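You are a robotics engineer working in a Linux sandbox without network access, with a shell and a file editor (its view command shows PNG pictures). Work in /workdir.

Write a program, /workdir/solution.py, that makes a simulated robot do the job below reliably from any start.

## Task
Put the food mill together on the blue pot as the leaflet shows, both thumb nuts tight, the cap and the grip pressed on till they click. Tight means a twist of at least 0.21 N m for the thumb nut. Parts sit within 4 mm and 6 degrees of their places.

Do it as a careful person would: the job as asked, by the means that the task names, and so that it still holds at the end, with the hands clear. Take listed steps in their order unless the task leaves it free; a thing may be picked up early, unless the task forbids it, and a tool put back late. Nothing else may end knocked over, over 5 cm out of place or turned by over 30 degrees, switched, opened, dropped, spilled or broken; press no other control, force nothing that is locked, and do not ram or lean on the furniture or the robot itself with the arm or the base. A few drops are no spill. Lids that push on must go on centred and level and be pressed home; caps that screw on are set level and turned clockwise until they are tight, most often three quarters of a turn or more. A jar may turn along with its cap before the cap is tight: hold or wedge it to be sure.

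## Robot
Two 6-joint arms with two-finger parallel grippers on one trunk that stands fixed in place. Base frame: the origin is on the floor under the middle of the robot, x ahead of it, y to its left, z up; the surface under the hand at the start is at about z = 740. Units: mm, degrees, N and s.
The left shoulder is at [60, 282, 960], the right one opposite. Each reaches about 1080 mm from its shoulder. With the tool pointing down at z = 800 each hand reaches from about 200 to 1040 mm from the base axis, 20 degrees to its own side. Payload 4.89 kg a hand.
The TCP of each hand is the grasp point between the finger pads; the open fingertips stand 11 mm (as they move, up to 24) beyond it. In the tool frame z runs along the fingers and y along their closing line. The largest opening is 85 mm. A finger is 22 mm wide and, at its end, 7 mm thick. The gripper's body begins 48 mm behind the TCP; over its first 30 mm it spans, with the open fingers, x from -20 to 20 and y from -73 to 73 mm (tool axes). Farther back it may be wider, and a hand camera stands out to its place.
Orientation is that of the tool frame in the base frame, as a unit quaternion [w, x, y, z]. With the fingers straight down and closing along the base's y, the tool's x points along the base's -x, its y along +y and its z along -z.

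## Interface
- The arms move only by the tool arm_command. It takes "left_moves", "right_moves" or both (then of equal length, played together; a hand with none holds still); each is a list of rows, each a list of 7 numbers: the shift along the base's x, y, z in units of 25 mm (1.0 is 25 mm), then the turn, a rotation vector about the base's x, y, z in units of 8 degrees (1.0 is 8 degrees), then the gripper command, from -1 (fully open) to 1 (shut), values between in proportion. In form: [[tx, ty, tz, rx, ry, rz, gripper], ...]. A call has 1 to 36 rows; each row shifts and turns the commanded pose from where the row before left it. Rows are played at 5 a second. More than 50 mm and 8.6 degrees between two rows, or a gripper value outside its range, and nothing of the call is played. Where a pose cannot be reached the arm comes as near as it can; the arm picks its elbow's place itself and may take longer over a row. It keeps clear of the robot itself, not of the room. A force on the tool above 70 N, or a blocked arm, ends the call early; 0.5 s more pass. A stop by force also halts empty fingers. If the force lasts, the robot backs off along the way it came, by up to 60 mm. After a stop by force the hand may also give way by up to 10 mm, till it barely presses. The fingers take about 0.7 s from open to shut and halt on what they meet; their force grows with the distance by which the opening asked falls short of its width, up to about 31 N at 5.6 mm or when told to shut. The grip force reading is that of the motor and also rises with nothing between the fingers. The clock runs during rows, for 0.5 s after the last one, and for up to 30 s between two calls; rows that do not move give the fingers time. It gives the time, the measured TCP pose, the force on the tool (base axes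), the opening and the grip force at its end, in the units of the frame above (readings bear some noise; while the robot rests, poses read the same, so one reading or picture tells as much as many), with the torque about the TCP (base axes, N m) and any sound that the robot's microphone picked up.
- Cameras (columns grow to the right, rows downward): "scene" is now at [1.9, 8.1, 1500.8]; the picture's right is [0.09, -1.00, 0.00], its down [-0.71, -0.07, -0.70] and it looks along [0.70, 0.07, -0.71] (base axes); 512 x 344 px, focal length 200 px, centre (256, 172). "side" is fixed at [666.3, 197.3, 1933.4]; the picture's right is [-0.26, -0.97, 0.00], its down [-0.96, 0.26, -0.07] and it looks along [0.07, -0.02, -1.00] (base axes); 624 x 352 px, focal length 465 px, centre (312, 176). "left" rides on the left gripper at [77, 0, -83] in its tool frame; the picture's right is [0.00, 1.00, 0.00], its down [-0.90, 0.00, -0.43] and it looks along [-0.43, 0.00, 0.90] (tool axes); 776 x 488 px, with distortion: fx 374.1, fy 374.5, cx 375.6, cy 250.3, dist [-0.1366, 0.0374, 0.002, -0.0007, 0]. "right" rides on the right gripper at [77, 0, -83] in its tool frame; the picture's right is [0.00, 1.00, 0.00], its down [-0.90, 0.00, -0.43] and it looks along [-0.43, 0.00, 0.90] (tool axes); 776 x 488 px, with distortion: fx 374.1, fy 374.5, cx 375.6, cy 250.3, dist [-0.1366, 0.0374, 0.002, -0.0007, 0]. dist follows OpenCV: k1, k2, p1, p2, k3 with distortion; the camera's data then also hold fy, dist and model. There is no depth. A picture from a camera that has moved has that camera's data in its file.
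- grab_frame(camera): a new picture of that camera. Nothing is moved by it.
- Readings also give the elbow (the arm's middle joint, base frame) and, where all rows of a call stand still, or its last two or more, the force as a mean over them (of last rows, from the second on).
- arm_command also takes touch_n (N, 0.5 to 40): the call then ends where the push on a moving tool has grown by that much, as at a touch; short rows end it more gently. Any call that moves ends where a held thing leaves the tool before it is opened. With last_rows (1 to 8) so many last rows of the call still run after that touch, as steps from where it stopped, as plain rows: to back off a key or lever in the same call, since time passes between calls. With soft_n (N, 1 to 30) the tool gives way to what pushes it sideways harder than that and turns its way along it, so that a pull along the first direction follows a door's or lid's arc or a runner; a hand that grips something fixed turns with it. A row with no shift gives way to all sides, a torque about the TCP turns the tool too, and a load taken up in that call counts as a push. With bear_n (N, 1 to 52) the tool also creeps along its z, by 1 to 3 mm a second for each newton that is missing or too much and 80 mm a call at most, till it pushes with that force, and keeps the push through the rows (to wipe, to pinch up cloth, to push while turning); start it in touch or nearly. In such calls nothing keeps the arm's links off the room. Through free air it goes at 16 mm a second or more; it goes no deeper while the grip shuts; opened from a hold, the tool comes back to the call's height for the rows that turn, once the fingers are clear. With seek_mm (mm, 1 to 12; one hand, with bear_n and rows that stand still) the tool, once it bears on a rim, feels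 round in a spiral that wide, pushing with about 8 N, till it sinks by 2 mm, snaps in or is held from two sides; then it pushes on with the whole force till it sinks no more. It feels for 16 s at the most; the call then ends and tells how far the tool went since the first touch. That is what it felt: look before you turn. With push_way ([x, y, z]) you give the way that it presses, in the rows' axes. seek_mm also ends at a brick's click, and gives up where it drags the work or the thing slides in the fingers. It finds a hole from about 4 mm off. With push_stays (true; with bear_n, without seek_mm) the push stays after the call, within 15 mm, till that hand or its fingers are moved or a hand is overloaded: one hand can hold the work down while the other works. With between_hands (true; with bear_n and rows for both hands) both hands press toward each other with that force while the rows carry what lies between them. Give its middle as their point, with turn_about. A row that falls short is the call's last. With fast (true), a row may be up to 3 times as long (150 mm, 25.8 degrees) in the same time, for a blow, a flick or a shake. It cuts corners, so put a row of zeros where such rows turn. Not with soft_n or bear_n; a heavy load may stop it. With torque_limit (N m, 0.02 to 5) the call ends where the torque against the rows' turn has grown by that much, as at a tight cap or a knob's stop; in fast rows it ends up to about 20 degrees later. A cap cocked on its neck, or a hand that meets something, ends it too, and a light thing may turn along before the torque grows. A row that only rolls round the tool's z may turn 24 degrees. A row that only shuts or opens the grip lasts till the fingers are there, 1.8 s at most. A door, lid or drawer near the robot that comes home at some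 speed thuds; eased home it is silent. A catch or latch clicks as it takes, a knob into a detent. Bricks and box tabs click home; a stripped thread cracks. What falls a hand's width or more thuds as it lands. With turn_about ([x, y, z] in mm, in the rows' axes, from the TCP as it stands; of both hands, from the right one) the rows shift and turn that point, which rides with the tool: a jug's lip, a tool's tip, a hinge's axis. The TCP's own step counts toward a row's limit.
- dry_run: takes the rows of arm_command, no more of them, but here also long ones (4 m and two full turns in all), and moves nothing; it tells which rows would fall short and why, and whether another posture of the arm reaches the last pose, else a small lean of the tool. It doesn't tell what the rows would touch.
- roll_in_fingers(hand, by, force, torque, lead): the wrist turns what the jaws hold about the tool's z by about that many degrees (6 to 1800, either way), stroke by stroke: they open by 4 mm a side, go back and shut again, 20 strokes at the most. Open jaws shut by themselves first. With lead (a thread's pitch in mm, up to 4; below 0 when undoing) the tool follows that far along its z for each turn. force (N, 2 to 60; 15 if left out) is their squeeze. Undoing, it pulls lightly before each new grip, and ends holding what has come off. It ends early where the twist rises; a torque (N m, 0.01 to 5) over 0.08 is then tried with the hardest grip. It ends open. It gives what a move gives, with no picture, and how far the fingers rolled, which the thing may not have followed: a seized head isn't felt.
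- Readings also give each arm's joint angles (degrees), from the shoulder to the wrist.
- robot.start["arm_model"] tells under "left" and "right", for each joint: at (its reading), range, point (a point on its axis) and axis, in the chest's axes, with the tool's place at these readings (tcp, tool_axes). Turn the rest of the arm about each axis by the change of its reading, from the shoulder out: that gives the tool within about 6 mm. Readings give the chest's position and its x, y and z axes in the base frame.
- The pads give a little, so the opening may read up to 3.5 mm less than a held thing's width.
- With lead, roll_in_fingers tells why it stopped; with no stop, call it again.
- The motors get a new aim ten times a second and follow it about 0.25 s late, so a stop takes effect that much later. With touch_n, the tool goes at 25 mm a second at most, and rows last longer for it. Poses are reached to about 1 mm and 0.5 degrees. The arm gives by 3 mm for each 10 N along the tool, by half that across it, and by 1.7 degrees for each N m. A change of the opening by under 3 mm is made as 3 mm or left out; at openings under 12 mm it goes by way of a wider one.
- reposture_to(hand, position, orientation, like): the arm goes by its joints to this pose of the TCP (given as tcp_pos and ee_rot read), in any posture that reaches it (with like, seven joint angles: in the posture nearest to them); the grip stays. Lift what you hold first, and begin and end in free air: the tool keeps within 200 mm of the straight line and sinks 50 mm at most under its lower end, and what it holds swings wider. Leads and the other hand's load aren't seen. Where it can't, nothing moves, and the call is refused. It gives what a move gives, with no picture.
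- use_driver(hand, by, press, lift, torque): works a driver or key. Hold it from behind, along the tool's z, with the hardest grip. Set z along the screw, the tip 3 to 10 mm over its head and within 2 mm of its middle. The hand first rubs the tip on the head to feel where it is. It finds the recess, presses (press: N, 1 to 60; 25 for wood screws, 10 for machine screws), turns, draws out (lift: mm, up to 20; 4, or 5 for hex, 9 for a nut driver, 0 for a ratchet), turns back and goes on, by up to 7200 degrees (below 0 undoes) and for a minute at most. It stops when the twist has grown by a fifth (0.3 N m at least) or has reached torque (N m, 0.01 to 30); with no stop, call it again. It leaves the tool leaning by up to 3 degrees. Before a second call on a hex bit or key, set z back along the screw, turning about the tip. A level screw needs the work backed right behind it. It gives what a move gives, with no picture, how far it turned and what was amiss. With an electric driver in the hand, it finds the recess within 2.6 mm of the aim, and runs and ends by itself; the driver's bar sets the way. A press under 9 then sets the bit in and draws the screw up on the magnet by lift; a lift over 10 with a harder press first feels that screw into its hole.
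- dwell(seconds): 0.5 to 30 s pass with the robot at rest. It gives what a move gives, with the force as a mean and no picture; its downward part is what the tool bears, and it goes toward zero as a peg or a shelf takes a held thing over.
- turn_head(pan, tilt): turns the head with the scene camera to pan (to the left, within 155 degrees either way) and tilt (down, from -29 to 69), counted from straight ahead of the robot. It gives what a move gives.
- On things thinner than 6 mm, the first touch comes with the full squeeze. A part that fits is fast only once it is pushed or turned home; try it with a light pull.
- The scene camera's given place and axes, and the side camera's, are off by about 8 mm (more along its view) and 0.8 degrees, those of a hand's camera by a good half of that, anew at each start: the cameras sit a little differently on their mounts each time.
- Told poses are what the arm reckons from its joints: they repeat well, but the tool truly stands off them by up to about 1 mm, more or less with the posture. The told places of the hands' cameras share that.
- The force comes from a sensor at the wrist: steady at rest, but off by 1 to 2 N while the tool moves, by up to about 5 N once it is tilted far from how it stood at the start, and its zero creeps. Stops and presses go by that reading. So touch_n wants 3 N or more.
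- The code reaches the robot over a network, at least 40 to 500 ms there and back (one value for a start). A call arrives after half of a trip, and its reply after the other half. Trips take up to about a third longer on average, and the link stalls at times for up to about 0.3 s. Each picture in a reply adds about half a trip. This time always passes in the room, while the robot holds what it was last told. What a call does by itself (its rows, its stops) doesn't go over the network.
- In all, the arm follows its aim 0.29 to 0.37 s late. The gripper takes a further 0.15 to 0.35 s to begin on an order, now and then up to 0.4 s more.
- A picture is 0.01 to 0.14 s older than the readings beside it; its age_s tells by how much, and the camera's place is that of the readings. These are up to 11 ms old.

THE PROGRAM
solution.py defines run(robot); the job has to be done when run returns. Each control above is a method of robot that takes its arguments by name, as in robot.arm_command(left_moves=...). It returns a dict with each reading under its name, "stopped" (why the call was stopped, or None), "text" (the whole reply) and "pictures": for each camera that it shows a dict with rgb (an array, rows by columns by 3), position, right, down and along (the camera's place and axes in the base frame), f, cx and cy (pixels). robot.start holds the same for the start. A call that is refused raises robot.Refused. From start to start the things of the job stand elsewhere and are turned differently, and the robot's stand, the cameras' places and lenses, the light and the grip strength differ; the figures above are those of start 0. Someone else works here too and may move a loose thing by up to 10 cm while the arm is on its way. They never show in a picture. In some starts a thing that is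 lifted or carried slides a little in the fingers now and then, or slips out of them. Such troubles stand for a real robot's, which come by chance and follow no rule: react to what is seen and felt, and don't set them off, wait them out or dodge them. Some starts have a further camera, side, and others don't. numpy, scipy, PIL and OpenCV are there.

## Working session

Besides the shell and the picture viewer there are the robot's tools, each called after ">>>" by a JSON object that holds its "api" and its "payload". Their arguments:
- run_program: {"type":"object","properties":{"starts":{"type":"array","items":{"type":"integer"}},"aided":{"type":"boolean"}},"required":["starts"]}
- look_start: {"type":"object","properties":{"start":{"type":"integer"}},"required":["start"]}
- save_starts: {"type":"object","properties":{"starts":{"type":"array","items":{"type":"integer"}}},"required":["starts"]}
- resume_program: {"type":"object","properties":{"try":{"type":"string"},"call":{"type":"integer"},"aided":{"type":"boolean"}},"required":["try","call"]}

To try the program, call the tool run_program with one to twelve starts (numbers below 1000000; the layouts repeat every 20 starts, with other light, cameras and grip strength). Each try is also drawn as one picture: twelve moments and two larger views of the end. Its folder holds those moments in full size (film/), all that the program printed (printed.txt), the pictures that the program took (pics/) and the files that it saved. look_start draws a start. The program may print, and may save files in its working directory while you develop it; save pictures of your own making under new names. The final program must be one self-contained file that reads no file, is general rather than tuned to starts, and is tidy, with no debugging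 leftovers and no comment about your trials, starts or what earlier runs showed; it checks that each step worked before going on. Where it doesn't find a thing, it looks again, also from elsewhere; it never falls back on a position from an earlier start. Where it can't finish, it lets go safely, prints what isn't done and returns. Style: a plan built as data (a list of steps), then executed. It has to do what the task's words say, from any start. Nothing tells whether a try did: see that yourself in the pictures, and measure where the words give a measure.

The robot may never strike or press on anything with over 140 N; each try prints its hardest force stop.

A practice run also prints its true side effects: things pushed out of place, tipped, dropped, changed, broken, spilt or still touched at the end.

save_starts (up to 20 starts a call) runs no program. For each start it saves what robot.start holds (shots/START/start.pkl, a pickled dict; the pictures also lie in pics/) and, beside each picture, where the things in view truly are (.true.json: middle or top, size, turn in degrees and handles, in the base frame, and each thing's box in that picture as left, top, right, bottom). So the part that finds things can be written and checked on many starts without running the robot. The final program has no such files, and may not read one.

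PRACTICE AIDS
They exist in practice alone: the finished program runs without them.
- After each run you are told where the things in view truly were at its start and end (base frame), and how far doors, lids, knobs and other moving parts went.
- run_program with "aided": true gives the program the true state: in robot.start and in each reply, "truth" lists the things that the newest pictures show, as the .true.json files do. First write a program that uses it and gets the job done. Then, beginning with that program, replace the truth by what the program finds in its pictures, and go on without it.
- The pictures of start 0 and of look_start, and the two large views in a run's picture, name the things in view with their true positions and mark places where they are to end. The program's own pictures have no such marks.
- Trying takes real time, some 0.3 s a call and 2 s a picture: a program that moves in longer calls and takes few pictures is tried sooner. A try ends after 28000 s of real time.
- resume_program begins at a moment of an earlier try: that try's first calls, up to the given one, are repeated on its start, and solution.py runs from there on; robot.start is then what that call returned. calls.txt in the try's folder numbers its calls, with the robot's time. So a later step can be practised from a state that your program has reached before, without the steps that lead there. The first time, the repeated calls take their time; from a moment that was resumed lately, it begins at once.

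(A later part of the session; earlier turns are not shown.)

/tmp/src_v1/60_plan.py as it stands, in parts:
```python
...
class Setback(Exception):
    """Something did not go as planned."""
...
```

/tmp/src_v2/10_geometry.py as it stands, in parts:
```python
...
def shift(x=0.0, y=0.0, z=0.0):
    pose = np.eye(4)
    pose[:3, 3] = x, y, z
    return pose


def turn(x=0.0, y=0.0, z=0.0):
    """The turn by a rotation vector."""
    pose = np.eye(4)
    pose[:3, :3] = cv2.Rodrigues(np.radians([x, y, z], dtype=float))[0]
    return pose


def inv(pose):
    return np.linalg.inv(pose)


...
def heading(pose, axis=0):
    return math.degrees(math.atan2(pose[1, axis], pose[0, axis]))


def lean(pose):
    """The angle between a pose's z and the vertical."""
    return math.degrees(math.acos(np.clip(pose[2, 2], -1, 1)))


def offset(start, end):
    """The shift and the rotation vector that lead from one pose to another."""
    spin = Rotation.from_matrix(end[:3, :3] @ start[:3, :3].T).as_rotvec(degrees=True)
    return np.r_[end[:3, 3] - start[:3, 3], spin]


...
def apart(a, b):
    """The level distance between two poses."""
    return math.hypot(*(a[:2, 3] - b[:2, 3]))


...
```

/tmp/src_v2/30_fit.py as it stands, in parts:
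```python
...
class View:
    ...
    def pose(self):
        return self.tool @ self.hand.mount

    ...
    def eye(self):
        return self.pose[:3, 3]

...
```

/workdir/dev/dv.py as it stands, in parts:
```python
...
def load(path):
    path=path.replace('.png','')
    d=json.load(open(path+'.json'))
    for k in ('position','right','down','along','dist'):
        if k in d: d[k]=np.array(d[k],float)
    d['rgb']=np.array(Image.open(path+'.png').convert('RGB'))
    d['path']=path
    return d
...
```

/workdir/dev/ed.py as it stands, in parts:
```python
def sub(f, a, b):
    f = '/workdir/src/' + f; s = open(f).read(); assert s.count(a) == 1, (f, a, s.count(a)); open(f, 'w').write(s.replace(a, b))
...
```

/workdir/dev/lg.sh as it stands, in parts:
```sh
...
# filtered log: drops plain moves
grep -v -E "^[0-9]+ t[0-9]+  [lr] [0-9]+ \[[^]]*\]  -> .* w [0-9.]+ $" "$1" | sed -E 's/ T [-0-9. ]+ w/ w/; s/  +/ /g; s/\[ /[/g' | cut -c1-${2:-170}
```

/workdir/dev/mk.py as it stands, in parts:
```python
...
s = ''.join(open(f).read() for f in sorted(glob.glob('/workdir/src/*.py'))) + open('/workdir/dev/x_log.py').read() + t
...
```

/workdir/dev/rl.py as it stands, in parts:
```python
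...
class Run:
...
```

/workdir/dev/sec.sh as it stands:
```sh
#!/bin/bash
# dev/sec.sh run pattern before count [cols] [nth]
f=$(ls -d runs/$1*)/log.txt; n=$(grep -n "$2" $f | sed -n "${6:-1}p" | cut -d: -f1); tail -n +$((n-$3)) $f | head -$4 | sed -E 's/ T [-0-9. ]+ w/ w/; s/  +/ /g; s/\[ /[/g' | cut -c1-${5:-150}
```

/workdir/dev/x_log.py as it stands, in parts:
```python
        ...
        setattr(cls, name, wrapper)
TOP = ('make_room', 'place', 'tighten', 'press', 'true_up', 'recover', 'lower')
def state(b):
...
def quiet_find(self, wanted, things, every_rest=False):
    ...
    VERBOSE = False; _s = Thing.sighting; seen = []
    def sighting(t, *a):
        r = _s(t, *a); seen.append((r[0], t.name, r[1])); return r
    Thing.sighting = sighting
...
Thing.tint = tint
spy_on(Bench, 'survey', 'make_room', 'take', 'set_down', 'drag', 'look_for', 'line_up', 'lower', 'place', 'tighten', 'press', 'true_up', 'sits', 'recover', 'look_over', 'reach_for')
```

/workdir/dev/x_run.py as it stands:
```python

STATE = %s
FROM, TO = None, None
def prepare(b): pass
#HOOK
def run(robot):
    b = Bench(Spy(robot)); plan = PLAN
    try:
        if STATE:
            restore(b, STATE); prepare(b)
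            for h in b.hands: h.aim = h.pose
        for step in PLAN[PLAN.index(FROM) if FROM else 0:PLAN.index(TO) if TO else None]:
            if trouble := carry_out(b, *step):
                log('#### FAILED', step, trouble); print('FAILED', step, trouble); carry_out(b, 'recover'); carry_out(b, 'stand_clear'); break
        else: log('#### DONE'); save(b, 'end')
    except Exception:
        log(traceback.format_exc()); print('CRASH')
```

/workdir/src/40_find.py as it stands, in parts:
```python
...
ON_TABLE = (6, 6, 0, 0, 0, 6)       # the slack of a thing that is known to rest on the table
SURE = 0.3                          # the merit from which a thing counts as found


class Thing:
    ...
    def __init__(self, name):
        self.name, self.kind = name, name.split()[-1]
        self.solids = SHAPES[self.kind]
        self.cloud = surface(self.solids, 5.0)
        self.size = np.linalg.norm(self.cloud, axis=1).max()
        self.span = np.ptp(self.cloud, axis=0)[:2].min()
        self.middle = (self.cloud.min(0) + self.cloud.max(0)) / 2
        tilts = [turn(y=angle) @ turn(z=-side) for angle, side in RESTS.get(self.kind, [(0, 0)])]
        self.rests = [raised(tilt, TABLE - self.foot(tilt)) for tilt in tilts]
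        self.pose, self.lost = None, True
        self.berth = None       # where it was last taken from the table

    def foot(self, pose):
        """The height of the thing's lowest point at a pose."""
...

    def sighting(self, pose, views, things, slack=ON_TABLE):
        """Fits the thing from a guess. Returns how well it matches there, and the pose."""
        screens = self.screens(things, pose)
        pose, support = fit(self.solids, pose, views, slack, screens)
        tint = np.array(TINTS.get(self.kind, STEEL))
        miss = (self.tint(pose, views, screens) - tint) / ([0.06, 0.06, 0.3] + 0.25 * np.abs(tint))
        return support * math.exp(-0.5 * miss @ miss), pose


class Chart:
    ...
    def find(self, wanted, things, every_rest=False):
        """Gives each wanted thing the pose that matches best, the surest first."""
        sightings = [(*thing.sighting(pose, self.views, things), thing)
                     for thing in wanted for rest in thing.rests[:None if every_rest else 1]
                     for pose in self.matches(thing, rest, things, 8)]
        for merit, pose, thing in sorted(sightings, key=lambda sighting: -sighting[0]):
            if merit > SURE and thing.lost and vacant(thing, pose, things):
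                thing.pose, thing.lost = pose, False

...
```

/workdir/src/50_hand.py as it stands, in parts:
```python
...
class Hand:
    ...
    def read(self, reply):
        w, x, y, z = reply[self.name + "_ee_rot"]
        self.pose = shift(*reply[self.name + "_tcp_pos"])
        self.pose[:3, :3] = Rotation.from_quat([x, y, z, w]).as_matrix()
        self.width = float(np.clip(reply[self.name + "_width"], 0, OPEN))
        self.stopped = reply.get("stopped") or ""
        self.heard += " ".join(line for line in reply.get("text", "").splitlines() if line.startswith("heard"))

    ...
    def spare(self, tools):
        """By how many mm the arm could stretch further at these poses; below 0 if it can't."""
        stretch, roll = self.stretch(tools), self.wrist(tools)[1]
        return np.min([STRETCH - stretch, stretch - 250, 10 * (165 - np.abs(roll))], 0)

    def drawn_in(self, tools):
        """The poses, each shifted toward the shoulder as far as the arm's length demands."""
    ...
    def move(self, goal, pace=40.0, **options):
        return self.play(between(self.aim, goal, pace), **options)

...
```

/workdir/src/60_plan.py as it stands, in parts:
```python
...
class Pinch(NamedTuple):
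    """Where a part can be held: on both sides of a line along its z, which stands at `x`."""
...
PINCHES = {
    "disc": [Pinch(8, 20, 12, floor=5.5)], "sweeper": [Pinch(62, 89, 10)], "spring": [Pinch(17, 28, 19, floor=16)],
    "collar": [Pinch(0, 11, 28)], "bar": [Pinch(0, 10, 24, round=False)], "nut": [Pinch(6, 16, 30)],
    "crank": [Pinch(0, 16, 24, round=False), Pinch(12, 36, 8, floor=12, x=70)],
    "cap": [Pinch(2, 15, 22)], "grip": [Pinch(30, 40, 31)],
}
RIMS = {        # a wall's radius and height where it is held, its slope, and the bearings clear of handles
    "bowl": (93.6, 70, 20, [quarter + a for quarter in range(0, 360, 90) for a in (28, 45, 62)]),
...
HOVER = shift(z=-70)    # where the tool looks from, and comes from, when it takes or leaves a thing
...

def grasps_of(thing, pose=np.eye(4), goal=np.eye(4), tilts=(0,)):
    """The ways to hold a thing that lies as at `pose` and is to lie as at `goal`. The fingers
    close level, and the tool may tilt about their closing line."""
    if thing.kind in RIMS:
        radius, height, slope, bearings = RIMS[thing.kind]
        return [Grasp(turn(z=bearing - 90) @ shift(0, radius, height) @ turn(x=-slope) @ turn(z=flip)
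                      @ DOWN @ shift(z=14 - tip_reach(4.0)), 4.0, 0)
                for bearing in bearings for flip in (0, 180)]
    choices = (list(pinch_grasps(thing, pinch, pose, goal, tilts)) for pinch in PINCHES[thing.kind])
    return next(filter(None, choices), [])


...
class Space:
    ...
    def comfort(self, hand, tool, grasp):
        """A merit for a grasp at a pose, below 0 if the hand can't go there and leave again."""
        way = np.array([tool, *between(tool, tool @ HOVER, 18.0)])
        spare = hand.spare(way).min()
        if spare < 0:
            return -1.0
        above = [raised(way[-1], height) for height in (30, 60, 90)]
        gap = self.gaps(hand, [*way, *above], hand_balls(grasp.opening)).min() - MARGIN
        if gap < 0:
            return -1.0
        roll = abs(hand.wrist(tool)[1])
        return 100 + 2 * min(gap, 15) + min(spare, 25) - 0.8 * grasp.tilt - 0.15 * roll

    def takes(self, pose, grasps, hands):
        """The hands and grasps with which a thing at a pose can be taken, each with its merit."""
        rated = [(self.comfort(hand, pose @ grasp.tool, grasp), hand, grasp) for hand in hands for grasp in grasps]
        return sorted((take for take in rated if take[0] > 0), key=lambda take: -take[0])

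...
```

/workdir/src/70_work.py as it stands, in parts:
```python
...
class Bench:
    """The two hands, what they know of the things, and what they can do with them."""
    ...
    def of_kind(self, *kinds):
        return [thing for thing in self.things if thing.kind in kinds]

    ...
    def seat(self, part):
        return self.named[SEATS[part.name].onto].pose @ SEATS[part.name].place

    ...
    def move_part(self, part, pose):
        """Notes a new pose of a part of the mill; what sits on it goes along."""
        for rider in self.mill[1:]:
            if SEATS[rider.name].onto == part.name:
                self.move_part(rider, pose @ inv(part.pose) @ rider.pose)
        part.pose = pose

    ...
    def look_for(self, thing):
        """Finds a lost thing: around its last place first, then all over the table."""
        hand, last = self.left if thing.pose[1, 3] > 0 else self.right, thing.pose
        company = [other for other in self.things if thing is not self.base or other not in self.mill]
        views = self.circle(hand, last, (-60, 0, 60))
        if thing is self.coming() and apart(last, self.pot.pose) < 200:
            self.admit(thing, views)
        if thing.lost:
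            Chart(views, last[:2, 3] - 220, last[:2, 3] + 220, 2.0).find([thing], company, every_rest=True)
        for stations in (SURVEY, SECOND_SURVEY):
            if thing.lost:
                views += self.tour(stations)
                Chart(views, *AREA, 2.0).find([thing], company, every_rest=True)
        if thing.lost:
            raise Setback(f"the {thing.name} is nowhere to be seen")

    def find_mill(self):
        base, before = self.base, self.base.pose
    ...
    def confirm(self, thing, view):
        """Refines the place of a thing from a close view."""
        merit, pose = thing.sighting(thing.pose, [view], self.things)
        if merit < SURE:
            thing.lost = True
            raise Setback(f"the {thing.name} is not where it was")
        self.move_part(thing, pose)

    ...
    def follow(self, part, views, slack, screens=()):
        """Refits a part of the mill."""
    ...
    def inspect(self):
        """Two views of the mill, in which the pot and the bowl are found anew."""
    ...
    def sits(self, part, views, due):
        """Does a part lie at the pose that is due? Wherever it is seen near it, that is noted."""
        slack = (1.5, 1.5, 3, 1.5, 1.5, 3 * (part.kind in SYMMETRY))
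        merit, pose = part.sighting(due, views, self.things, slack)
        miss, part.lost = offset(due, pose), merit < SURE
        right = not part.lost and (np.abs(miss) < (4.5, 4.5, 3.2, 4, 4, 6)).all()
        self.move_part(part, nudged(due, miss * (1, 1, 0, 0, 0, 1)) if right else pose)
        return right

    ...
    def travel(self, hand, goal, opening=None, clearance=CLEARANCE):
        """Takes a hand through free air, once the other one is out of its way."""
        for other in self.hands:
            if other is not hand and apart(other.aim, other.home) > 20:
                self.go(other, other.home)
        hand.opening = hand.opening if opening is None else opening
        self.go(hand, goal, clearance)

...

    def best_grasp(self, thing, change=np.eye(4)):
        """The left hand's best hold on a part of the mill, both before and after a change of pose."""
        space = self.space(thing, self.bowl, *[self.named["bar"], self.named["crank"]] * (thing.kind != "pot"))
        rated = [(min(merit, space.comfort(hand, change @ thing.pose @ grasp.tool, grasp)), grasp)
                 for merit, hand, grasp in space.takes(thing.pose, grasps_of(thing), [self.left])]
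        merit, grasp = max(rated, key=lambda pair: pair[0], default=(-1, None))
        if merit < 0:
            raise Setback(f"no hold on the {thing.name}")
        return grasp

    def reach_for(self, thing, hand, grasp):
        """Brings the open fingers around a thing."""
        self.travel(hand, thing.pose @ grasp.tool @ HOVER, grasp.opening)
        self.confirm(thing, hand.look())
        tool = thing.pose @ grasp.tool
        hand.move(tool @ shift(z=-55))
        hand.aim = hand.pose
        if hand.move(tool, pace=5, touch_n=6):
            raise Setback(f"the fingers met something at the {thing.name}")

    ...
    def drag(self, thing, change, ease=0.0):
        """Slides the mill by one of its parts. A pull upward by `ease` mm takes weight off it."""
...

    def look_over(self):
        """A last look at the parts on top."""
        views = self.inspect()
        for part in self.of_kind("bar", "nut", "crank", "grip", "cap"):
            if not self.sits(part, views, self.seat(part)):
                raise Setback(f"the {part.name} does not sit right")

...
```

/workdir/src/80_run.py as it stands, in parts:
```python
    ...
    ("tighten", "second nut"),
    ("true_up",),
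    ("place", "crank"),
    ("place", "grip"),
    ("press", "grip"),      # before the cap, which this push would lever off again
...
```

```bash
cd /workdir; dev/sec.sh 016_start1018 "take bar" 0 90 175 | grep -v "^ tint" | grep -v "^== reach_for"
```

```text
== take bar tilt 45
144 t408 l 20 [-325 377 100] -> [500.1 470.7 1100. ] F [-0.2 1.3 -0.4] w 85.2 
145 t415 r 28 [308 204 -284] -> [808.4 -264.1 815.4] F [0.2 3.6 2. ] w 44.4 
146 look right bar[807.0, -206.0, 748.0] y-89.0 t0
 fit bar (806.9 -204.3 740.0 y91.0 l0.0) moved [0.3 2.1 0. 0. 0. 0.1] sup 0.93
147 t416 r 1 [-1 11 -10] -> [807.1 -253.3 804.5] F [0.1 3.3 2.6] w 44.4 
148 t419 r 11 [0 39 -38] touch_n=6 -> [807.3 -215. 765.5] F [-0.1 3.2 1.9] w 44.4 
149 t421 r 3 [0 0 0] -> [807.1 -214.4 765.9] F [0.3 3.6 2.2] w 24.0 
== set_down 
150 t425 r 11 [5 149 22] -> [811.7 -64.9 788.3] F [-0.1 2.9 0.5] w 24.0 
151 t426 r 3 [0 0 -15] touch_n=5 -> [811.8 -65.4 773.1] F [-0.2 2.9 0.1] w 24.0 
152 t428 r 8 [0 0 -12] touch_n=4 -> [811.8 -65. 766.1] F [0. 3.3 2.6] w 24.0 row 7: TOUCH
153 t430 r 3 [0 0 0] -> [811.8 -65. 766.2] F [0.1 2.9 1.8] w 42.8 
154 t432 r 5 [25 -43 50] -> [836.8 -108.1 815.2] F [-0.7 3.5 1.6] w 42.8 
== take bar tilt 0
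155 t439 r 30 [-336 -363 284] -> [501.1 -471.3 1098.5] F [0.8 1.1 0.4] w 42.8 
156 t447 l 32 [307 -526 -264] -> [807.2 -55.7 837. ] F [-0.8 1.1 -0.9] w 43.9 
157 look left bar[808.0, -58.0, 748.0] y-60.0 t0
 fit bar (807.0 -58.2 740.0 y119.9 l0.0) moved [0.5 -1.9 0. 0. 0. -0.1] sup 0.93
158 t448 l 1 [0 -2 -15] -> [807.3 -57.6 822.1] F [-0.1 0.9 -0.3] w 43.9 
159 t452 l 12 [0 -1 -56] touch_n=6 -> [807.9 -57.5 771.6] F [-0.7 0.9 0.3] w 43.9 row 12: TOUCH
== SETBACK in reach_for : the fingers met something at the bar
== recover 
160 t454 l 5 [-1 0 70] -> [807.3 -57.7 841.4] F [-0.3 1.3 -1.1] w 43.9 
== place bar 
== take bar tilt 0
161 t455 l 2 [0 -1 -5] -> [806.9 -57.9 836.1] F [-0.3 0.8 -0.2] w 43.9 
162 look left bar[860.0, -114.0, 748.0] y-60.0 t0
 fit bar (825.3 -53.5 740.0 y119.8 l0.0) moved [18.2 4.7 0. 0. 0. -0.1] sup 0.51
163 t457 l 1 [19 5 -15] -> [825.4 -53.3 821.7] F [-0.6 0.6 -0.7] w 43.9 
164 t460 l 12 [0 0 -56] touch_n=6 -> [825.4 -53.3 766.4] F [-0.3 0.6 -0.3] w 43.9 
165 t463 l 3 [0 0 0] -> [825.4 -53.3 766.5] F [-0.5 0.9 -0.3] w 24.0 
166 t472 l 36 [36 189 204] -> [860.6 135.5 970. ] F [-0.7 0.6 -2.6] w 24.0 
167 t474 l 4 [3 14 -18] -> [863. 149.3 951.9] F [-0.6 1.3 -2.6] w 24.0 
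== lower bar 
== line_up bar 
168 look left bar[881.0, 217.0, 935.0] y75.0 t0
 fit bar (862.9 148.9 925.1 y-104.9 l0.6) moved [0.2 0.1 -1. 0.3 -0.1 0.1] sup 0.53
 fit bar (863.1 149.6 924.9 y-104.8 l1.2) moved [0.4 0.8 -1.3 0.9 -0.4 0.1] sup 0.52
 fit bar (864.9 156.4 925.0 y-104.8 l1.2) moved [2.2 7.7 -1.2 0.9 -0.3 0.1] sup 0.51
 fit bowl (863.4 148.7 788.4 y-104.3 l0.0) moved [-0.1 -0.4 -0. 0. 0. 0.1] sup 0.94
== line_up -> (863.3 148.7 895.6 y-104.4 l179.7)
169 t476 l 2 [1 0 -7] touch_n=8 -> [863.8 149.2 946. ] F [-0.3 0.8 -2.1] w 24.0 
170 t478 l 27 [-1 0 -53] touch_n=5 -> [864.3 149. 938.2] F [-0.2 0.6 -0.2] w 24.0 row 7: TOUCH
171 t495 l 2 [0 0 0] bear_n=8 seek_mm=4 -> [863.9 149.2 938.6] F [-0.5 -0.2 4.9] w 24.0 the left tool went since the first touch: [-0.4, 0.2, 0.4]
172 t497 l 23 [0 0 -46] touch_n=5 -> [863.8 149.7 938.6] F [-0.2 -0.6 -0.4] w 24.0 row 4: TOUCH
173 t514 l 2 [0 0 0] bear_n=8 seek_mm=4 -> [864.9 149. 938.5] F [-1. -0.1 3.9] w 24.0 the left tool went since the first touch: [0.9, -0.3, -0.2]
174 t516 l 23 [0 0 -46] touch_n=5 -> [864.7 148.1 938.3] F [-1. 1.2 -1. ] w 24.0 row 3: TOUCH
175 t533 l 2 [0 0 0] bear_n=8 seek_mm=4 -> [865.2 148.4 938.3] F [-1.4 1. 6.2] w 24.0 the left tool went since the first touch: [0.6, -0.1, 0.0]
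== SETBACK in lower : the bar does not go on
== recover 
== set_down 
176 t542 l 36 [-51 -197 -36] -> [814.5 -48.4 898.9] F [0.2 1.1 -2.2] w 24.0 
177 t545 l 7 [12 -5 -80] -> [826.5 -52.9 818.2] F [-0.4 1.1 -1.7] w 24.0 
178 t548 l 10 [0 0 -48] touch_n=5 -> [826.5 -53.1 770.2] F [-0.2 1. -1.5] w 24.0 
179 t550 l 8 [0 0 -12] touch_n=4 -> [827.3 -53.7 766.1] F [-1.1 0.5 0.3] w 24.0 row 6: TOUCH
180 t552 l 3 [0 0 0] -> [826.8 -53.5 766. ] F [0. 0.5 -0.6] w 42.4 
181 t553 l 5 [0 0 70] -> [826.9 -53.4 836. ] F [-0.5 0.9 -1.2] w 42.4 
== place bar 
== look_for bar 
182 t560 l 31 [-326 524 260] -> [499.8 471.4 1096. ] F [-0.5 0.3 -0.3] w 42.4 
183 t566 r 21 [325 416 -100] -> [826.8 -53.2 998.7] F [0.4 0.7 1.2] w 84.8 
184 look right bar[863.0, -114.0, 748.0] y-59.0 t0
185 t569 r 9 [-2 0 1] -> [825.2 -53.1 999.6] F [0.6 0.7 0.7] w 84.8 
186 look right bar[863.0, -114.0, 748.0] y-59.0 t0
187 t572 r 8 [0 0 0] -> [825. -53.1 999.6] F [0.2 1. 0.9] w 84.8 
188 look right bar[863.0, -114.0, 748.0] y-59.0 t0
 sightings 0.60(862.8 -114.0 740.0 y120.7 l0.0) 0.51(862.6 -113.9 756.6 y-59.3 l177.2) 0.01(641.9 18.8 756.6 y-91.5 l177.2)
== found {'bar': '(862.8 -114.0 740.0 y120.7 l0.0)'} cpu 2
== take bar tilt 0
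189 t581 r 24 [37 -61 -164] -> [862.4 -113.8 836.1] F [1.1 0.5 0.8] w 43.9 
190 look right bar[863.0, -114.0, 748.0] y-59.0 t0
 fit bar (862.8 -113.5 740.0 y120.7 l0.0) moved [0. 0.5 0. 0. 0. -0. ] sup 0.94
191 t582 r 1 [0 1 -15] -> [862.8 -112.6 821.9] F [0.7 1.2 0.5] w 43.9 
192 t586 r 12 [0 -1 -56] touch_n=6 -> [862.2 -113.7 765.4] F [0.8 1. 0.8] w 43.9 
193 t587 r 3 [0 0 0] -> [862.2 -113.7 765.6] F [0.1 0.6 0.9] w 24.0 
== set_down 
194 t590 r 6 [-50 49 22] -> [811.9 -64.2 788.1] F [0.9 0.6 -1.5] w 24.0 
195 t591 r 4 [0 0 -15] touch_n=5 -> [811.8 -64.5 772.2] F [0.3 0.9 -0.5] w 24.0 
196 t594 r 8 [0 0 -12] touch_n=4 -> [812.1 -64.2 765.7] F [0.4 1.2 1.8] w 24.0 row 8: TOUCH
197 t596 r 3 [0 0 0] -> [812.1 -64.2 765.7] F [0.9 0.9 1.6] w 41.5 
198 t597 r 5 [0 0 70] -> [812.6 -64.2 835.7] F [0.8 0.7 -0.1] w 41.5 
```

```bash
cd /workdir; for r in 1010 1015; do dev/sec.sh 016_start$r "lower bar" 0 13 175 | grep -v "^ tint" | grep -v "^== reach_for"; done;  for r in 1010 1014; do dev/sec.sh 016_start$r "lower first" 0 13 175 | grep -v "^ tint" | grep -v "^== reach_for"; done; grep -h "heard" runs/016*/log.txt | sed -E 's/.*(bear_n=[0-9]+).*heard/\1 heard/; s/.* w [0-9.]+ //' | sort | uniq -c
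```

```text
== lower bar 
== line_up bar 
125 look left bar[835.0, 246.0, 935.0] y-88.0 t0
 fit bar (835.6 245.0 926.1 y-88.5 l0.1) moved [0. 0.4 -0.6 -0.1 -0. 0.1] sup 0.83
 fit bar (835.6 245.4 926.0 y-88.5 l0.1) moved [0. 0.8 -0.7 -0.1 -0. 0.1] sup 0.85
 fit bar (835.6 245.5 926.3 y-88.4 l0.3) moved [0. 0.9 -0.4 -0.3 -0.1 0.2] sup 0.84
 fit bowl (834.5 246.3 789.1 y-88.8 l0.0) moved [0.2 0.6 0.4 0. 0. -0. ] sup 0.89
== line_up -> (834.4 245.9 895.9 y91.0 l179.9)
126 t363 l 2 [-1 1 -7] touch_n=8 -> [833.5 246.3 946. ] F [0.8 -0.1 -1.2] w 24.1 
127 t368 l 27 [1 0 -53] touch_n=5 -> [834.4 246.4 910.6] F [0.6 -0.3 1. ] w 24.1 row 21: TOUCH
128 t373 l 2 [0 0 0] bear_n=8 seek_mm=4 -> [832.5 245.5 895.1] F [1. -0.3 0. ] w 24.1 the left tool went since the first touch: [-1.6, -0.5, -15.5]|row 2: it sank and bears ag
129 t374 l 2 [0 0 -2] touch_n=5 -> [832.5 245.5 895.1] F [0.7 -0.4 0.2] w 24.1 row 2: TOUCH
130 t376 l 3 [0 0 0] -> [832.5 245.5 895.1] F [0.8 -0.1 0.1] w 42.8 
== lower bar 
== line_up bar 
149 look left bar[808.0, 99.0, 935.0] y92.0 t0
 fit bar (808.2 98.8 925.8 y-87.8 l0.1) moved [0. -0.4 -0.8 -0.3 -0. 0.1] sup 0.78
 fit bar (808.2 98.6 925.5 y-87.8 l0.0) moved [0.1 -0.6 -1.1 -0.2 -0. 0.1] sup 0.78
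 fit bar (808.2 98.4 925.5 y-87.8 l0.0) moved [0.1 -0.7 -1.1 -0.2 -0. 0.1] sup 0.78
 fit bowl (808.5 99.3 788.3 y-87.9 l0.0) moved [0. 0.1 -0.2 0. 0. -0.1] sup 0.91
== line_up -> (808.5 99.5 895.3 y92.0 l179.7)
150 t441 l 2 [0 0 -8] touch_n=8 -> [808.2 99.4 945.4] F [0.1 0. -1.4] w 24.0 
151 t446 l 27 [0 0 -53] touch_n=5 -> [808.5 99.4 911. ] F [-0.2 0.1 0.7] w 24.0 row 20: TOUCH
152 t452 l 2 [0 0 0] bear_n=8 seek_mm=4 -> [806.7 99.1 895.8] F [0.2 -0.2 1.1] w 24.0 the left tool went since the first touch: [-1.7, -0.5, -15.4]|row 2: it sank and bears ag
153 t453 l 2 [0 0 -4] touch_n=5 -> [806.7 99.1 895.8] F [0.1 0.1 0.8] w 24.0 row 2: TOUCH
154 t455 l 3 [0 0 0] -> [806.7 99.1 895.8] F [0. -0.2 0.4] w 42.8 
== lower first nut 
== line_up first nut 
142 look left nut[830.0, 355.0, 920.0] y160.0 t0 nut[526.0, -42.0, 748.0] y83.0 t0
 fit nut (830.5 354.3 911.0 y-89.1 l0.3) moved [-0.3 0. 0. 0. -0.1 0. ] sup 0.77
 fit nut (830.4 354.3 911.2 y-89.1 l0.2) moved [-0.4 0. 0.2 0. -0.5 0. ] sup 0.78
 fit nut (830.8 354.3 910.9 y-89.1 l0.6) moved [-0. -0. -0.1 0. -0.9 0. ] sup 0.80
 fit bowl (832.8 245.8 788.8 y-90.0 l0.0) moved [-0.2 0.4 0.2 0. 0. -0.9] sup 0.77
== line_up -> (833.0 355.8 904.5 y-179.9 l179.9)
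143 t406 l 4 [2 1 -15] touch_n=8 -> [833.4 357. 921.8] F [0.4 0.1 -0.8] w 28.0 
144 t408 l 8 [0 -1 -14] touch_n=5 -> [832.8 356. 915.4] F [-0.1 -0.1 0. ] w 28.0 row 7: TOUCH
145 t425 l 2 [0 0 0] bear_n=8 seek_mm=4 -> [833.1 355. 910.3] F [0.8 9.6 8. ] w 27.7 the left tool went since the first touch: [0.3, -1.0, -4.8]
146 t427 l 2 [0 0 -3] touch_n=5 -> [832.9 354.9 910.3] F [0.4 0. 0.6] w 27.7 row 2: TOUCH
147 t429 l 3 [0 0 0] -> [832.9 354.9 910.3] F [0.5 0. -0.3] w 46.5 
== lower first nut 
== line_up first nut 
132 look left nut[660.0, 119.0, 748.0] y130.0 t0 nut[797.0, 329.0, 920.0] y-113.0 t0
 fit nut (796.4 328.0 910.9 y-90.9 l0.5) moved [-0.2 -0.1 -0. -0. -0. -0. ] sup 0.79
 fit nut (796.3 327.9 910.9 y-90.9 l0.5) moved [-0.3 -0.1 0. -0.1 -0. -0. ] sup 0.79
 fit nut (796.4 327.9 910.9 y-90.9 l0.5) moved [-0.2 -0.1 0. -0. -0.1 -0. ] sup 0.79
 fit bowl (794.5 217.4 788.0 y-90.9 l0.0) moved [-0.2 -0.3 -0.5 0. 0. 0.2] sup 0.85
== line_up -> (796.5 327.4 903.7 y-165.9 l180.0)
133 t379 l 4 [0 0 -16] touch_n=8 -> [796.7 328.2 921.6] F [0.7 0.2 0.9] w 29.5 
134 t382 l 8 [0 -1 -15] touch_n=5 -> [797. 327.4 913.2] F [0.6 0.3 0.4] w 29.5 row 7: TOUCH
135 t399 l 2 [0 0 0] bear_n=8 seek_mm=4 -> [796.3 327. 908.4] F [2.8 -3.8 9.4] w 27.6 the left tool went since the first touch: [-0.9, -0.5, -2.3]
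136 t400 l 1 [0 0 -1] touch_n=5 -> [796.3 327.1 908.4] F [2.5 -4.2 11. ] w 27.6 
137 t403 l 3 [0 0 0] -> [796.3 326.9 908.4] F [0.9 -0.2 0.2] w 45.6 
      6 bear_n=15 heard: snap
      4 bear_n=22 heard: snap
      2 bear_n=30 heard: snap
```

```bash
cd /workdir; export OMP_NUM_THREADS=1 OPENBLAS_NUM_THREADS=1; cat > /tmp/t.py <<'E'
exec(open('/workdir/dev/rl.py').read())
import sys
for d in sys.argv[1:]:
    R=Run('runs/'+d); print(d); last=None
    for n,T in R.truth.items():
        y={t['name']:t['yaw'] for t in T}
        row=[y.get(k) for k in ('blue enamel pot','food mill bowl','spiral sweeper','red crank')]
        z={t['name']:t['centre'][2] for t in T}
        if z.get('spiral sweeper',0)>845 and row!=last and None not in row[:3]: print('  ',n,R.tag[n],row); last=row
E
python3 /tmp/t.py 016_start1016 016_start1018 016_start1010
```

```text
016_start1016
   80 line_up sweeper [-83.0, -83.0, -83.0, 116.0]
   159 reach_for first nut tilt 0 [-82.0, -80.0, -79.0, 116.0]
   186 reach_for second nut tilt 0 [-81.0, -77.0, -73.0, 116.0]
   202 reach_for bar tilt 0 [-81.0, -84.0, -80.0, 116.0]
   214 reach_for bar tilt 0 [-81.0, -83.0, -79.0, 116.0]
   231 reach_for crank tilt 0 [-81.0, -83.0, -79.0, 60.0]
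   236 line_up crank [-81.0, -83.0, -79.0, -82.0]
   242 line_up crank [-81.0, -83.0, -79.0, -79.0]
016_start1018
   104 line_up sweeper [-105.0, -104.0, -104.0, 145.0]
   110 line_up sweeper [-105.0, -104.0, -105.0, 145.0]
   184 look_for bar [-105.0, -104.0, -109.0, 145.0]
   239 reach_for first nut tilt 0 [-105.0, -110.0, -115.0, 145.0]
   266 reach_for second nut tilt 0 [-105.0, -112.0, -117.0, 145.0]
   282 reach_for bar tilt 0 [-105.0, -106.0, -110.0, 145.0]
   298 reach_for crank tilt 0 [-105.0, -106.0, -110.0, -1.0]
   303 line_up crank [-105.0, -106.0, -110.0, -106.0]
   309 line_up crank [-105.0, -106.0, -110.0, -110.0]
016_start1010
   79 line_up sweeper [-88.0, -89.0, -89.0, -94.0]
   150 line_up first nut [-89.0, -90.0, -90.0, -94.0]
   162 reach_for first nut tilt 0 [-89.0, -91.0, -90.0, -94.0]
   189 reach_for second nut tilt 0 [-89.0, -93.0, -91.0, -94.0]
   205 reach_for bar tilt 0 [-89.0, -90.0, -88.0, -94.0]
   214 line_up crank [-89.0, -90.0, -88.0, -90.0]
   220 line_up crank [-89.0, -90.0, -88.0, -88.0]
   247 line_up grip [-89.0, -90.0, -88.0, -87.0]
   279 look_over [-89.0, -90.0, -88.0, -88.0]
```

```bash
cd /workdir; cat dev/ed.py; cp -r src /tmp/src_v3; cat > /tmp/e.py <<'E'
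exec(open('/workdir/dev/ed.py').read())
F='40_find.py'
sub(F,'''SURE = 0.3                          # the merit from which a thing counts as found
''','''SURE = 0.3                          # the merit from which a thing counts as found
UNMOVED = {"bar": 0.62, "crank": 0.55}      # long parts still match in part when moved along themselves
''')
sub(F,'''        self.berth = None       # where it was last taken from the table
''','''        self.berth = None       # where it was last taken from the table
        self.false_alarms = 0   # how often it seemed gone, and was found in the same place
''')
sub(F,'''    def sighting(self, pose, views, things, slack=ON_TABLE):
        """Fits the thing from a guess. Returns how well it matches there, and the pose."""''','''    def sighting(self, pose, views, things, slack=ON_TABLE, by_colour=0.15):
        """Fits the thing from a guess. Returns how well it matches there, and the pose."""''')
sub(F,'math.exp(-0.5 * miss @ miss), pose','math.exp(-0.5 * by_colour * miss @ miss), pose')
sub(F,'thing.sighting(pose, self.views, things), thing)','thing.sighting(pose, self.views, things, by_colour=1.0), thing)')
sub(W,'''            raise Setback(f"the {thing.name} is nowhere to be seen")
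''','''            raise Setback(f"the {thing.name} is nowhere to be seen")
        thing.false_alarms += apart(last, thing.pose) < 8
''')
sub(W,'''        if merit < SURE:
            thing.lost = True
''','''        if merit < UNMOVED.get(thing.kind, 0.4) * 0.75 ** thing.false_alarms or apart(pose, thing.pose) > 12:
            thing.lost = True
''')
sub(W,'miss, part.lost = offset(due, pose), merit < SURE','miss, part.lost = offset(due, pose), merit < 0.45')
sub(W,'''        self.travel(hand, thing.pose @ grasp.tool @ HOVER, grasp.opening)''','''        self.travel(hand, hand.drawn_in(thing.pose @ grasp.tool @ HOVER), grasp.opening)''')
sub(W,'''        hand.move(tool @ shift(z=-55))''','''        hand.move(hand.drawn_in(tool @ shift(z=-55)))''')
P='60_plan.py'
sub(P,'''        spare = hand.spare(way).min()
        if spare < 0:
            return -1.0
''','''        spare, way = hand.spare(way), hand.drawn_in(way)
        if spare[:3].min() < 0:
            return -1.0
''')
sub(P,'min(spare, 25) - 0.8 * grasp.tilt','min(*spare, 25) - 0.8 * grasp.tilt')
sub(P,'''RIMS = {''','''SQUARE = Pinch(94, 106, 6.7, round=False, floor=95)     # of the sweeper, above the bar
RIMS = {''')
sub(W,'''    def best_grasp(self, thing, change=np.eye(4)):
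        """The left hand's best hold on a part of the mill, both before and after a change of pose."""
        space = self.space(thing, self.bowl, *[self.named["bar"], self.named["crank"]] * (thing.kind != "pot"))
''','''    def best_grasp(self, thing, change=np.eye(4)):
        """The left hand's best hold on a part of the mill, both before and after a change of pose."""
        space = self.space(thing, self.bowl, *self.of_kind("bar", "crank") * (thing.kind != "pot"))
        grasps = grasps_of(thing, pinches=[SQUARE] if thing.kind == "sweeper" else None)
''')
sub(W,'space.takes(thing.pose, grasps_of(thing), [self.left])]','space.takes(thing.pose, grasps, [self.left])]')
sub(P,'def grasps_of(thing, pose=np.eye(4), goal=np.eye(4), tilts=(0,)):','def grasps_of(thing, pose=np.eye(4), goal=np.eye(4), tilts=(0,), pinches=None):')
sub(P,'for pinch in PINCHES[thing.kind])','for pinch in pinches or PINCHES[thing.kind])')
sub(W,'''    def look_over(self):''','''    def turn_straight(self, name):
        """Turns the sweeper by its square, so that the crank will lie along the bar."""
        part = self.named[name]
        for _ in range(3):
            self.follow(part, self.inspect(), (0.7, 0.7, 0, 0.3, 0.3, 4))
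            yaw = offset(part.pose, self.seat(part))[5]
            if abs(yaw) < 2.5:
                return
            goal = part.pose @ turn(z=yaw)
            self.drag(part, goal @ inv(part.pose))
            self.move_part(part, goal)

    def look_over(self):''')
sub('80_run.py','''    ("true_up",),
''','''    ("true_up",),
    ("turn_straight", "sweeper"),
''')
E
python3 /tmp/e.py; sed -i "s/'true_up', 'sits'/'true_up', 'turn_straight', 'sits'/; s/'true_up', 'recover', 'lower')/'true_up', 'turn_straight', 'recover', 'lower')/; s/def sighting(t, \*a):/def sighting(t, *a, **k):/; s/r = _s(t, \*a); seen/r = _s(t, *a, **k); seen/" dev/x_log.py; cat dev/mk.py; grep -n "sighting" dev/x_log.py | head; ls runs/016_start1016/ck_*
```

```text
def sub(f, a, b):
    f = '/workdir/src/' + f; s = open(f).read(); assert s.count(a) == 1, (f, a, s.count(a)); open(f, 'w').write(s.replace(a, b))
def cut(f, a, b, new):
    """replaces from the start of a up to (not including) b"""
    f = '/workdir/src/' + f; s = open(f).read(); assert s.count(a) == 1, (f, a, s.count(a)); i = s.index(a); j = s.index(b, i + 1) if b else len(s)
    open(f, 'w').write(s[:i] + new + s[j:])
W = '70_work.py'
# usage: mk.py [checkpoint.pkl ['hook code']] -> solution.py = src + harness (+ embedded checkpoint)
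import sys, glob, pickle, ast
t = open('/workdir/dev/x_run.py').read()
ck = sys.argv[1] if len(sys.argv) > 1 and sys.argv[1] != '-' else None
t = t.replace('STATE = %s', 'STATE = %r' % (ck and (int(ck.split('_')[-1][:-4]), open(ck, 'rb').read()),))
if len(sys.argv) > 2: t = t.replace('#HOOK', sys.argv[2])
s = ''.join(open(f).read() for f in sorted(glob.glob('/workdir/src/*.py'))) + open('/workdir/dev/x_log.py').read() + t
ast.parse(s); open('/workdir/solution.py', 'w').write(s); print(s.count('\n'), 'lines')
74:    VERBOSE = False; _s = Thing.sighting; seen = []
75:    def sighting(t, *a, **k):
77:    Thing.sighting = sighting
79:    finally: VERBOSE = True; Thing.sighting = _s
80:    if len(wanted) == 1: log('    sightings', *['%.2f%s' % (m, pp(p)) for m, n, p in sorted(seen, key=lambda x: -x[0])[:3]])
runs/016_start1016/ck_lowerbar_125.pkl
runs/016_start1016/ck_lowerbowl_25.pkl
runs/016_start1016/ck_lowercap_283.pkl
runs/016_start1016/ck_lowercollar_110.pkl
runs/016_start1016/ck_lowercrank_235.pkl
runs/016_start1016/ck_lowerdisc_52.pkl
runs/016_start1016/ck_lowerfirstnut_140.pkl
runs/016_start1016/ck_lowergrip_262.pkl
runs/016_start1016/ck_lowersecondnut_167.pkl
runs/016_start1016/ck_lowerspring_94.pkl
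runs/016_start1016/ck_lowersweeper_79.pkl
runs/016_start1016/ck_make_room_18.pkl
runs/016_start1016/ck_placebar_119.pkl
runs/016_start1016/ck_placebowl_18.pkl
runs/016_start1016/ck_placecap_277.pkl
runs/016_start1016/ck_placecap_292.pkl
runs/016_start1016/ck_placecollar_104.pkl
runs/016_start1016/ck_placecrank_216.pkl
runs/016_start1016/ck_placedisc_34.pkl
runs/016_start1016/ck_placefirstnut_134.pkl
runs/016_start1016/ck_placefirstnut_149.pkl
runs/016_start1016/ck_placegrip_244.pkl
runs/016_start1016/ck_placegrip_271.pkl
runs/016_start1016/ck_placesecondnut_161.pkl
runs/016_start1016/ck_placesecondnut_176.pkl
runs/016_start1016/ck_placespring_88.pkl
runs/016_start1016/ck_placesweeper_61.pkl
runs/016_start1016/ck_presscap_292.pkl
runs/016_start1016/ck_pressgrip_271.pkl
runs/016_start1016/ck_recover_302.pkl
runs/016_start1016/ck_recover_306.pkl
runs/016_start1016/ck_recover_310.pkl
runs/016_start1016/ck_recover_314.pkl
runs/016_start1016/ck_recover_318.pkl
runs/016_start1016/ck_recover_322.pkl
runs/016_start1016/ck_recover_326.pkl
runs/016_start1016/ck_recover_330.pkl
runs/016_start1016/ck_recover_334.pkl
runs/016_start1016/ck_recover_338.pkl
runs/016_start1016/ck_tightenfirstnut_149.pkl
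runs/016_start1016/ck_tightensecondnut_176.pkl
runs/016_start1016/ck_true_up_188.pkl
```

```bash
cd /workdir; export OMP_NUM_THREADS=1 OPENBLAS_NUM_THREADS=1; cat dev/ld.py; cat > dev/bk.py <<'E'
# an offline Bench from a checkpoint: b = bench_at(ck)
exec(open('/workdir/dev/rl.py').read())
class NoRobot:
    start = {h + k: v for h in ('left', 'right') for k, v in (('_ee_rot', [0, 0, 1, 0]), ('_tcp_pos', [500, 0, 1100]), ('_width', 85))}
    class Refused(Exception): pass
def bench_at(f):
    b = Bench(NoRobot()); d = pickle.load(open(f, 'rb')) if isinstance(f, str) else f
    for t in b.things: t.pose = d['poses'][t.name]; t.lost = t.name in d.get('lost', [])
    b.ready = True; b.mill = [b.named[n] for n in d['mill']]; b.table = d['table']
    for h in b.hands:
        h.mount, h.aim, h.opening, load, h.hold = d['hands'][h.name]; h.load = load and b.named[load]; h.pose = h.aim
    return b
def pp(P): return '(%.1f %.1f %.1f y%.1f l%.1f)' % (*P[:3, 3], heading(P), lean(P)) if P is not None else 'None'
np.set_printoptions(precision=1, suppress=True, linewidth=200)
E
cat > /tmp/t.py <<'E'
exec(open('/workdir/dev/bk.py').read())
b=bench_at('runs/016_start1016/ck_placecrank_216.pkl'); s=b.named['sweeper']
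g=b.best_grasp(s); print(pp(g.tool), g.width, pp(s.pose))
b=bench_at(sorted(glob.glob('runs/016_start1017/ck_tighten*'))[0]); s=b.named['first nut']
g=b.best_grasp(s); print(pp(s.pose@g.tool), g.width)
E
python3 /tmp/t.py; python3 dev/simplan.py 'range(0,20)' 2>&1 | cut -c1-200 | tail -22; python3 dev/mk.py -
```

```text
import glob, pickle, json, sys, types, os
import numpy as np
np.set_printoptions(precision=2, suppress=True, linewidth=200)
sys.path.insert(0, '/workdir/dev')
import dv
exec(''.join(open(f).read() for f in sorted(glob.glob('/workdir/src/*.py'))))
NOM = shift(77, 0, -83.7) @ np.array([[0, -.9024, -.4309, 0], [1, 0, 0, 0], [0, -.4309, .9024, 0], [0, 0, 0, 1]])
NOM[:3, :3] = Rotation.from_matrix(NOM[:3, :3]).as_matrix()
class FH:
    def __init__(s, name, mount): s.name = name; s.told_mount = mount.copy(); s.mount = mount.copy()
def told_mount0(h):
    d = pickle.load(open('/workdir/shots/0/start.pkl', 'rb'))
    T = shift(*d[h + '_tcp_pos']); T[:3, :3] = Rotation.from_matrix(np.array(d['arm_model'][h]['tool_axes']).T).as_matrix()
    return inv(T) @ picture_pose(d['pictures'][h])
NAMES = {'blue enamel pot': 'pot', 'food mill bowl': 'bowl', 'sieve disc': 'disc', 'spiral sweeper': 'sweeper', 'coil spring': 'spring', 'white collar': 'collar',
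         'cross bar': 'bar', 'red crank': 'crank', 'thumb nut': 'nut', 'wooden grip': 'grip', 'red cap': 'cap', 'leaflet': 'leaflet'}
def true_pose(t):
    n = NAMES[t['name']]; c = t['centre']
    if n == 'grip' and t['tilt'] > 45:
        return None
    P = shift(*c) @ turn(z=t['yaw']) @ shift(z=-t['size'][2] / 2)
    if abs(P[2, 3] - 740) < 1.1: P[2, 3] = 740
    if n == 'bowl': P = P @ shift(y=45)
    if n == 'crank': P = P @ shift(x=-35)
    return P
def draw(view, items, box=None, s=3):
    im = cv2.resize(view.image.clip(0, 255).astype(np.uint8), None, fx=s, fy=s, interpolation=cv2.INTER_CUBIC)
    allp = []
    for solids, pose, *scr in items:
        t = Trace(solids, pose, view, scr[0] if scr else []); px, _ = t.project(pose); allp.append(px)
        for p, w in zip(px, t.weights): cv2.circle(im, tuple(((p + .5) * s * 16 - 8).astype(int)), 14, (0, 255, 0) if w > .9 else (255, 0, 255), -1, cv2.LINE_AA, 4)
    if box == 'auto':
        a = np.vstack(allp); box = np.r_[a.min(0) - 8, a.max(0) + 8].clip(0, None) if len(a) else None
    if box is not None: b = (np.array(box) * s).astype(int); im = im[b[1]:b[3], b[0]:b[2]]
    return im
RECS = sorted(glob.glob('/workdir/runs/00[56]_*/rec.pkl'), key=lambda f: int(f.split('start')[1].split('/')[0]))
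def true_pose(t):
    n = NAMES[t['name']]; c = t['centre']
    if n == 'grip' and t['tilt'] > 45:
        return shift(*c) @ turn(z=t['yaw']) @ turn(y=-t['tilt']) @ shift(z=-23)
    P = shift(*c) @ turn(z=t['yaw']) @ shift(z=-t['size'][2] / 2)
    if abs(P[2, 3] - 740) < 1.1: P[2, 3] = 740
    if n == 'bowl': P = P @ shift(y=45)
    if n == 'crank': P = P @ shift(x=-35)
    if n == 'leaflet': P = shift(c[0], c[1], 740) @ turn(z=t['yaw']) @ shift(y=-92)
    return P
def load_rec(f):
    r = pickle.load(open(f, 'rb'))
    hands = {h: FH(h, TOLD_MOUNT) for h in ('left', 'right')}
    views = [View(x['pic'], hands[x['hand']], 85.2) for x in r]
    truth = {}
    for x in r[:8]:
        for t in x['truth']:
            n = NAMES[t['name']]
            if n == 'nut':
                if 'nut' in truth and apart(truth['nut'], true_pose(t)) > 5: n = 'nut2'
            truth[n] = true_pose(t)
    return hands, views, truth

RECS7 = sorted(glob.glob('/workdir/runs/007_*/rec.pkl'))
class Th:
    def __init__(s,n,p): s.name=n; s.solids=SHAPES[n.rstrip('2')]; s.pose=p.copy()
    def may_hide(s,o): return s is not o and s.name in('pot','bowl','sweeper') and apart(s.pose,o.pose)<300
(0.0 0.0 119.5 y180.0 l180.0) 6.7 (809.2 179.0 794.4 y-82.5 l0.3)
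(921.3 275.6 910.3 y174.7 l180.0) 30
0: fir:L [0 0 0] bow:L dis:L swe:R swe:L spr:L col:L bar:L fir:L sec:L bar:L cra:L gri:R49 REACH-9 gri:L FAIL:grip no clear way cap:L 19s
1: [0 0 0] bow:L dis:R dis:L swe:R swe:L spr:L col:L bar:L fir:L sec:L bar:L cra:L gri:R45 gri:L cap:L 18s
2: col:L [0 0 0] bow:L dis:L15 dis:L swe:R swe:L spr:L col:L bar:L fir:L sec:L bar:L cra:L gri:L45 gri:L cap:L 21s
3: sec:L cra:L [0 0 0] bow:L dis:R dis:L swe:R swe:L spr:L col:L bar:L fir:L sec:L bar:L cra:L gri:R49 gri:L cap:L 21s
4: dis:R15 spr:L fir:L pot:L [-10 0 -10] bow:L dis:L swe:R swe:L spr:L col:L bar:L fir:L sec:L bar:L cra:L gri:R15 gri:R49 gri:L cap:L 23s
5: [0 0 0] bow:L dis:L swe:R swe:L spr:L col:L bar:L fir:L sec:L bar:L cra:L gri:L45 gri:L cap:L 14s
6: spr:R fir:R pot:L [-20 10 -10] bow:L dis:R dis:L swe:R swe:L spr:L col:L bar:R bar:L fir:L sec:L bar:L cra:L gri:R45 gri:L cap:L 21s
7: spr:L fir:L gri:R45 [0 0 0] bow:L dis:L swe:R35 swe:L spr:L col:L bar:L fir:L sec:L bar:L cra:L gri:L cap:L 23s
8: dis:R35 col:L fir:L gri:L45 pot:L [-30 20 -20] bow:L dis:L swe:R35 swe:L spr:L col:L bar:L fir:L sec:L bar:L cra:L gri:L cap:R cap:L 24s
9: col:L fir:L cap:L [0 0 0] bow:L dis:L swe:R swe:L spr:L col:L bar:L fir:L sec:L bar:L cra:L gri:R35 gri:R69 gri:L cap:L 23s
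10: spr:L [0 0 0] bow:L dis:L swe:R swe:L spr:L col:L bar:L fir:L sec:L bar:L cra:L gri:R45 gri:L cap:L 18s
11: spr:L col:L [0 0 0] bow:L dis:L15 dis:L swe:R35 swe:L spr:L col:L bar:L fir:L sec:L bar:L cra:L gri:L69 gri:L cap:L 22s
12: dis:R15 fir:L [0 0 0] bow:L dis:L swe:R swe:L spr:L col:L bar:L fir:L sec:L bar:L cra:L gri:L45 gri:L cap:L 20s
13: [0 0 0] bow:L dis:L swe:R swe:L spr:L col:L bar:L fir:L sec:L bar:L cra:L gri:L45 gri:L cap:L 19s
14: [0 0 0] bow:L dis:L swe:R swe:L spr:L col:L bar:L fir:L sec:L bar:L cra:L gri:R45 gri:L cap:L35 cap:L 23s
15: fir:L [0 0 0] bow:L dis:R dis:L swe:R swe:L spr:L col:L bar:R bar:L fir:L sec:L bar:L cra:L gri:R45 gri:L cap:L 18s
16: [0 0 0] bow:L dis:R dis:L swe:R swe:L spr:L col:L bar:L fir:L sec:L bar:L cra:L gri:R45 gri:L cap:L 18s
17: dis:L25 fir:L gri:R49 cap:L pot:L [-30 10 -10] bow:L dis:L swe:R swe:L spr:L col:L bar:R bar:L fir:L sec:L bar:L cra:L gri:L cap:L 32s
18: dis:L35 spr:L pot:L [-40 10 -20] bow:L dis:L swe:R35 swe:L spr:L col:L bar:R15 bar:L fir:L sec:L bar:L cra:R cra:L gri:L45 gri:L cap:L 23s
19: fir:L gri:R45 [0 0 0] bow:L dis:L swe:R swe:L (8s) spr:L col:L bar:L fir:L sec:L bar:L cra:L gri:L cap:L 26s
1860 lines
```

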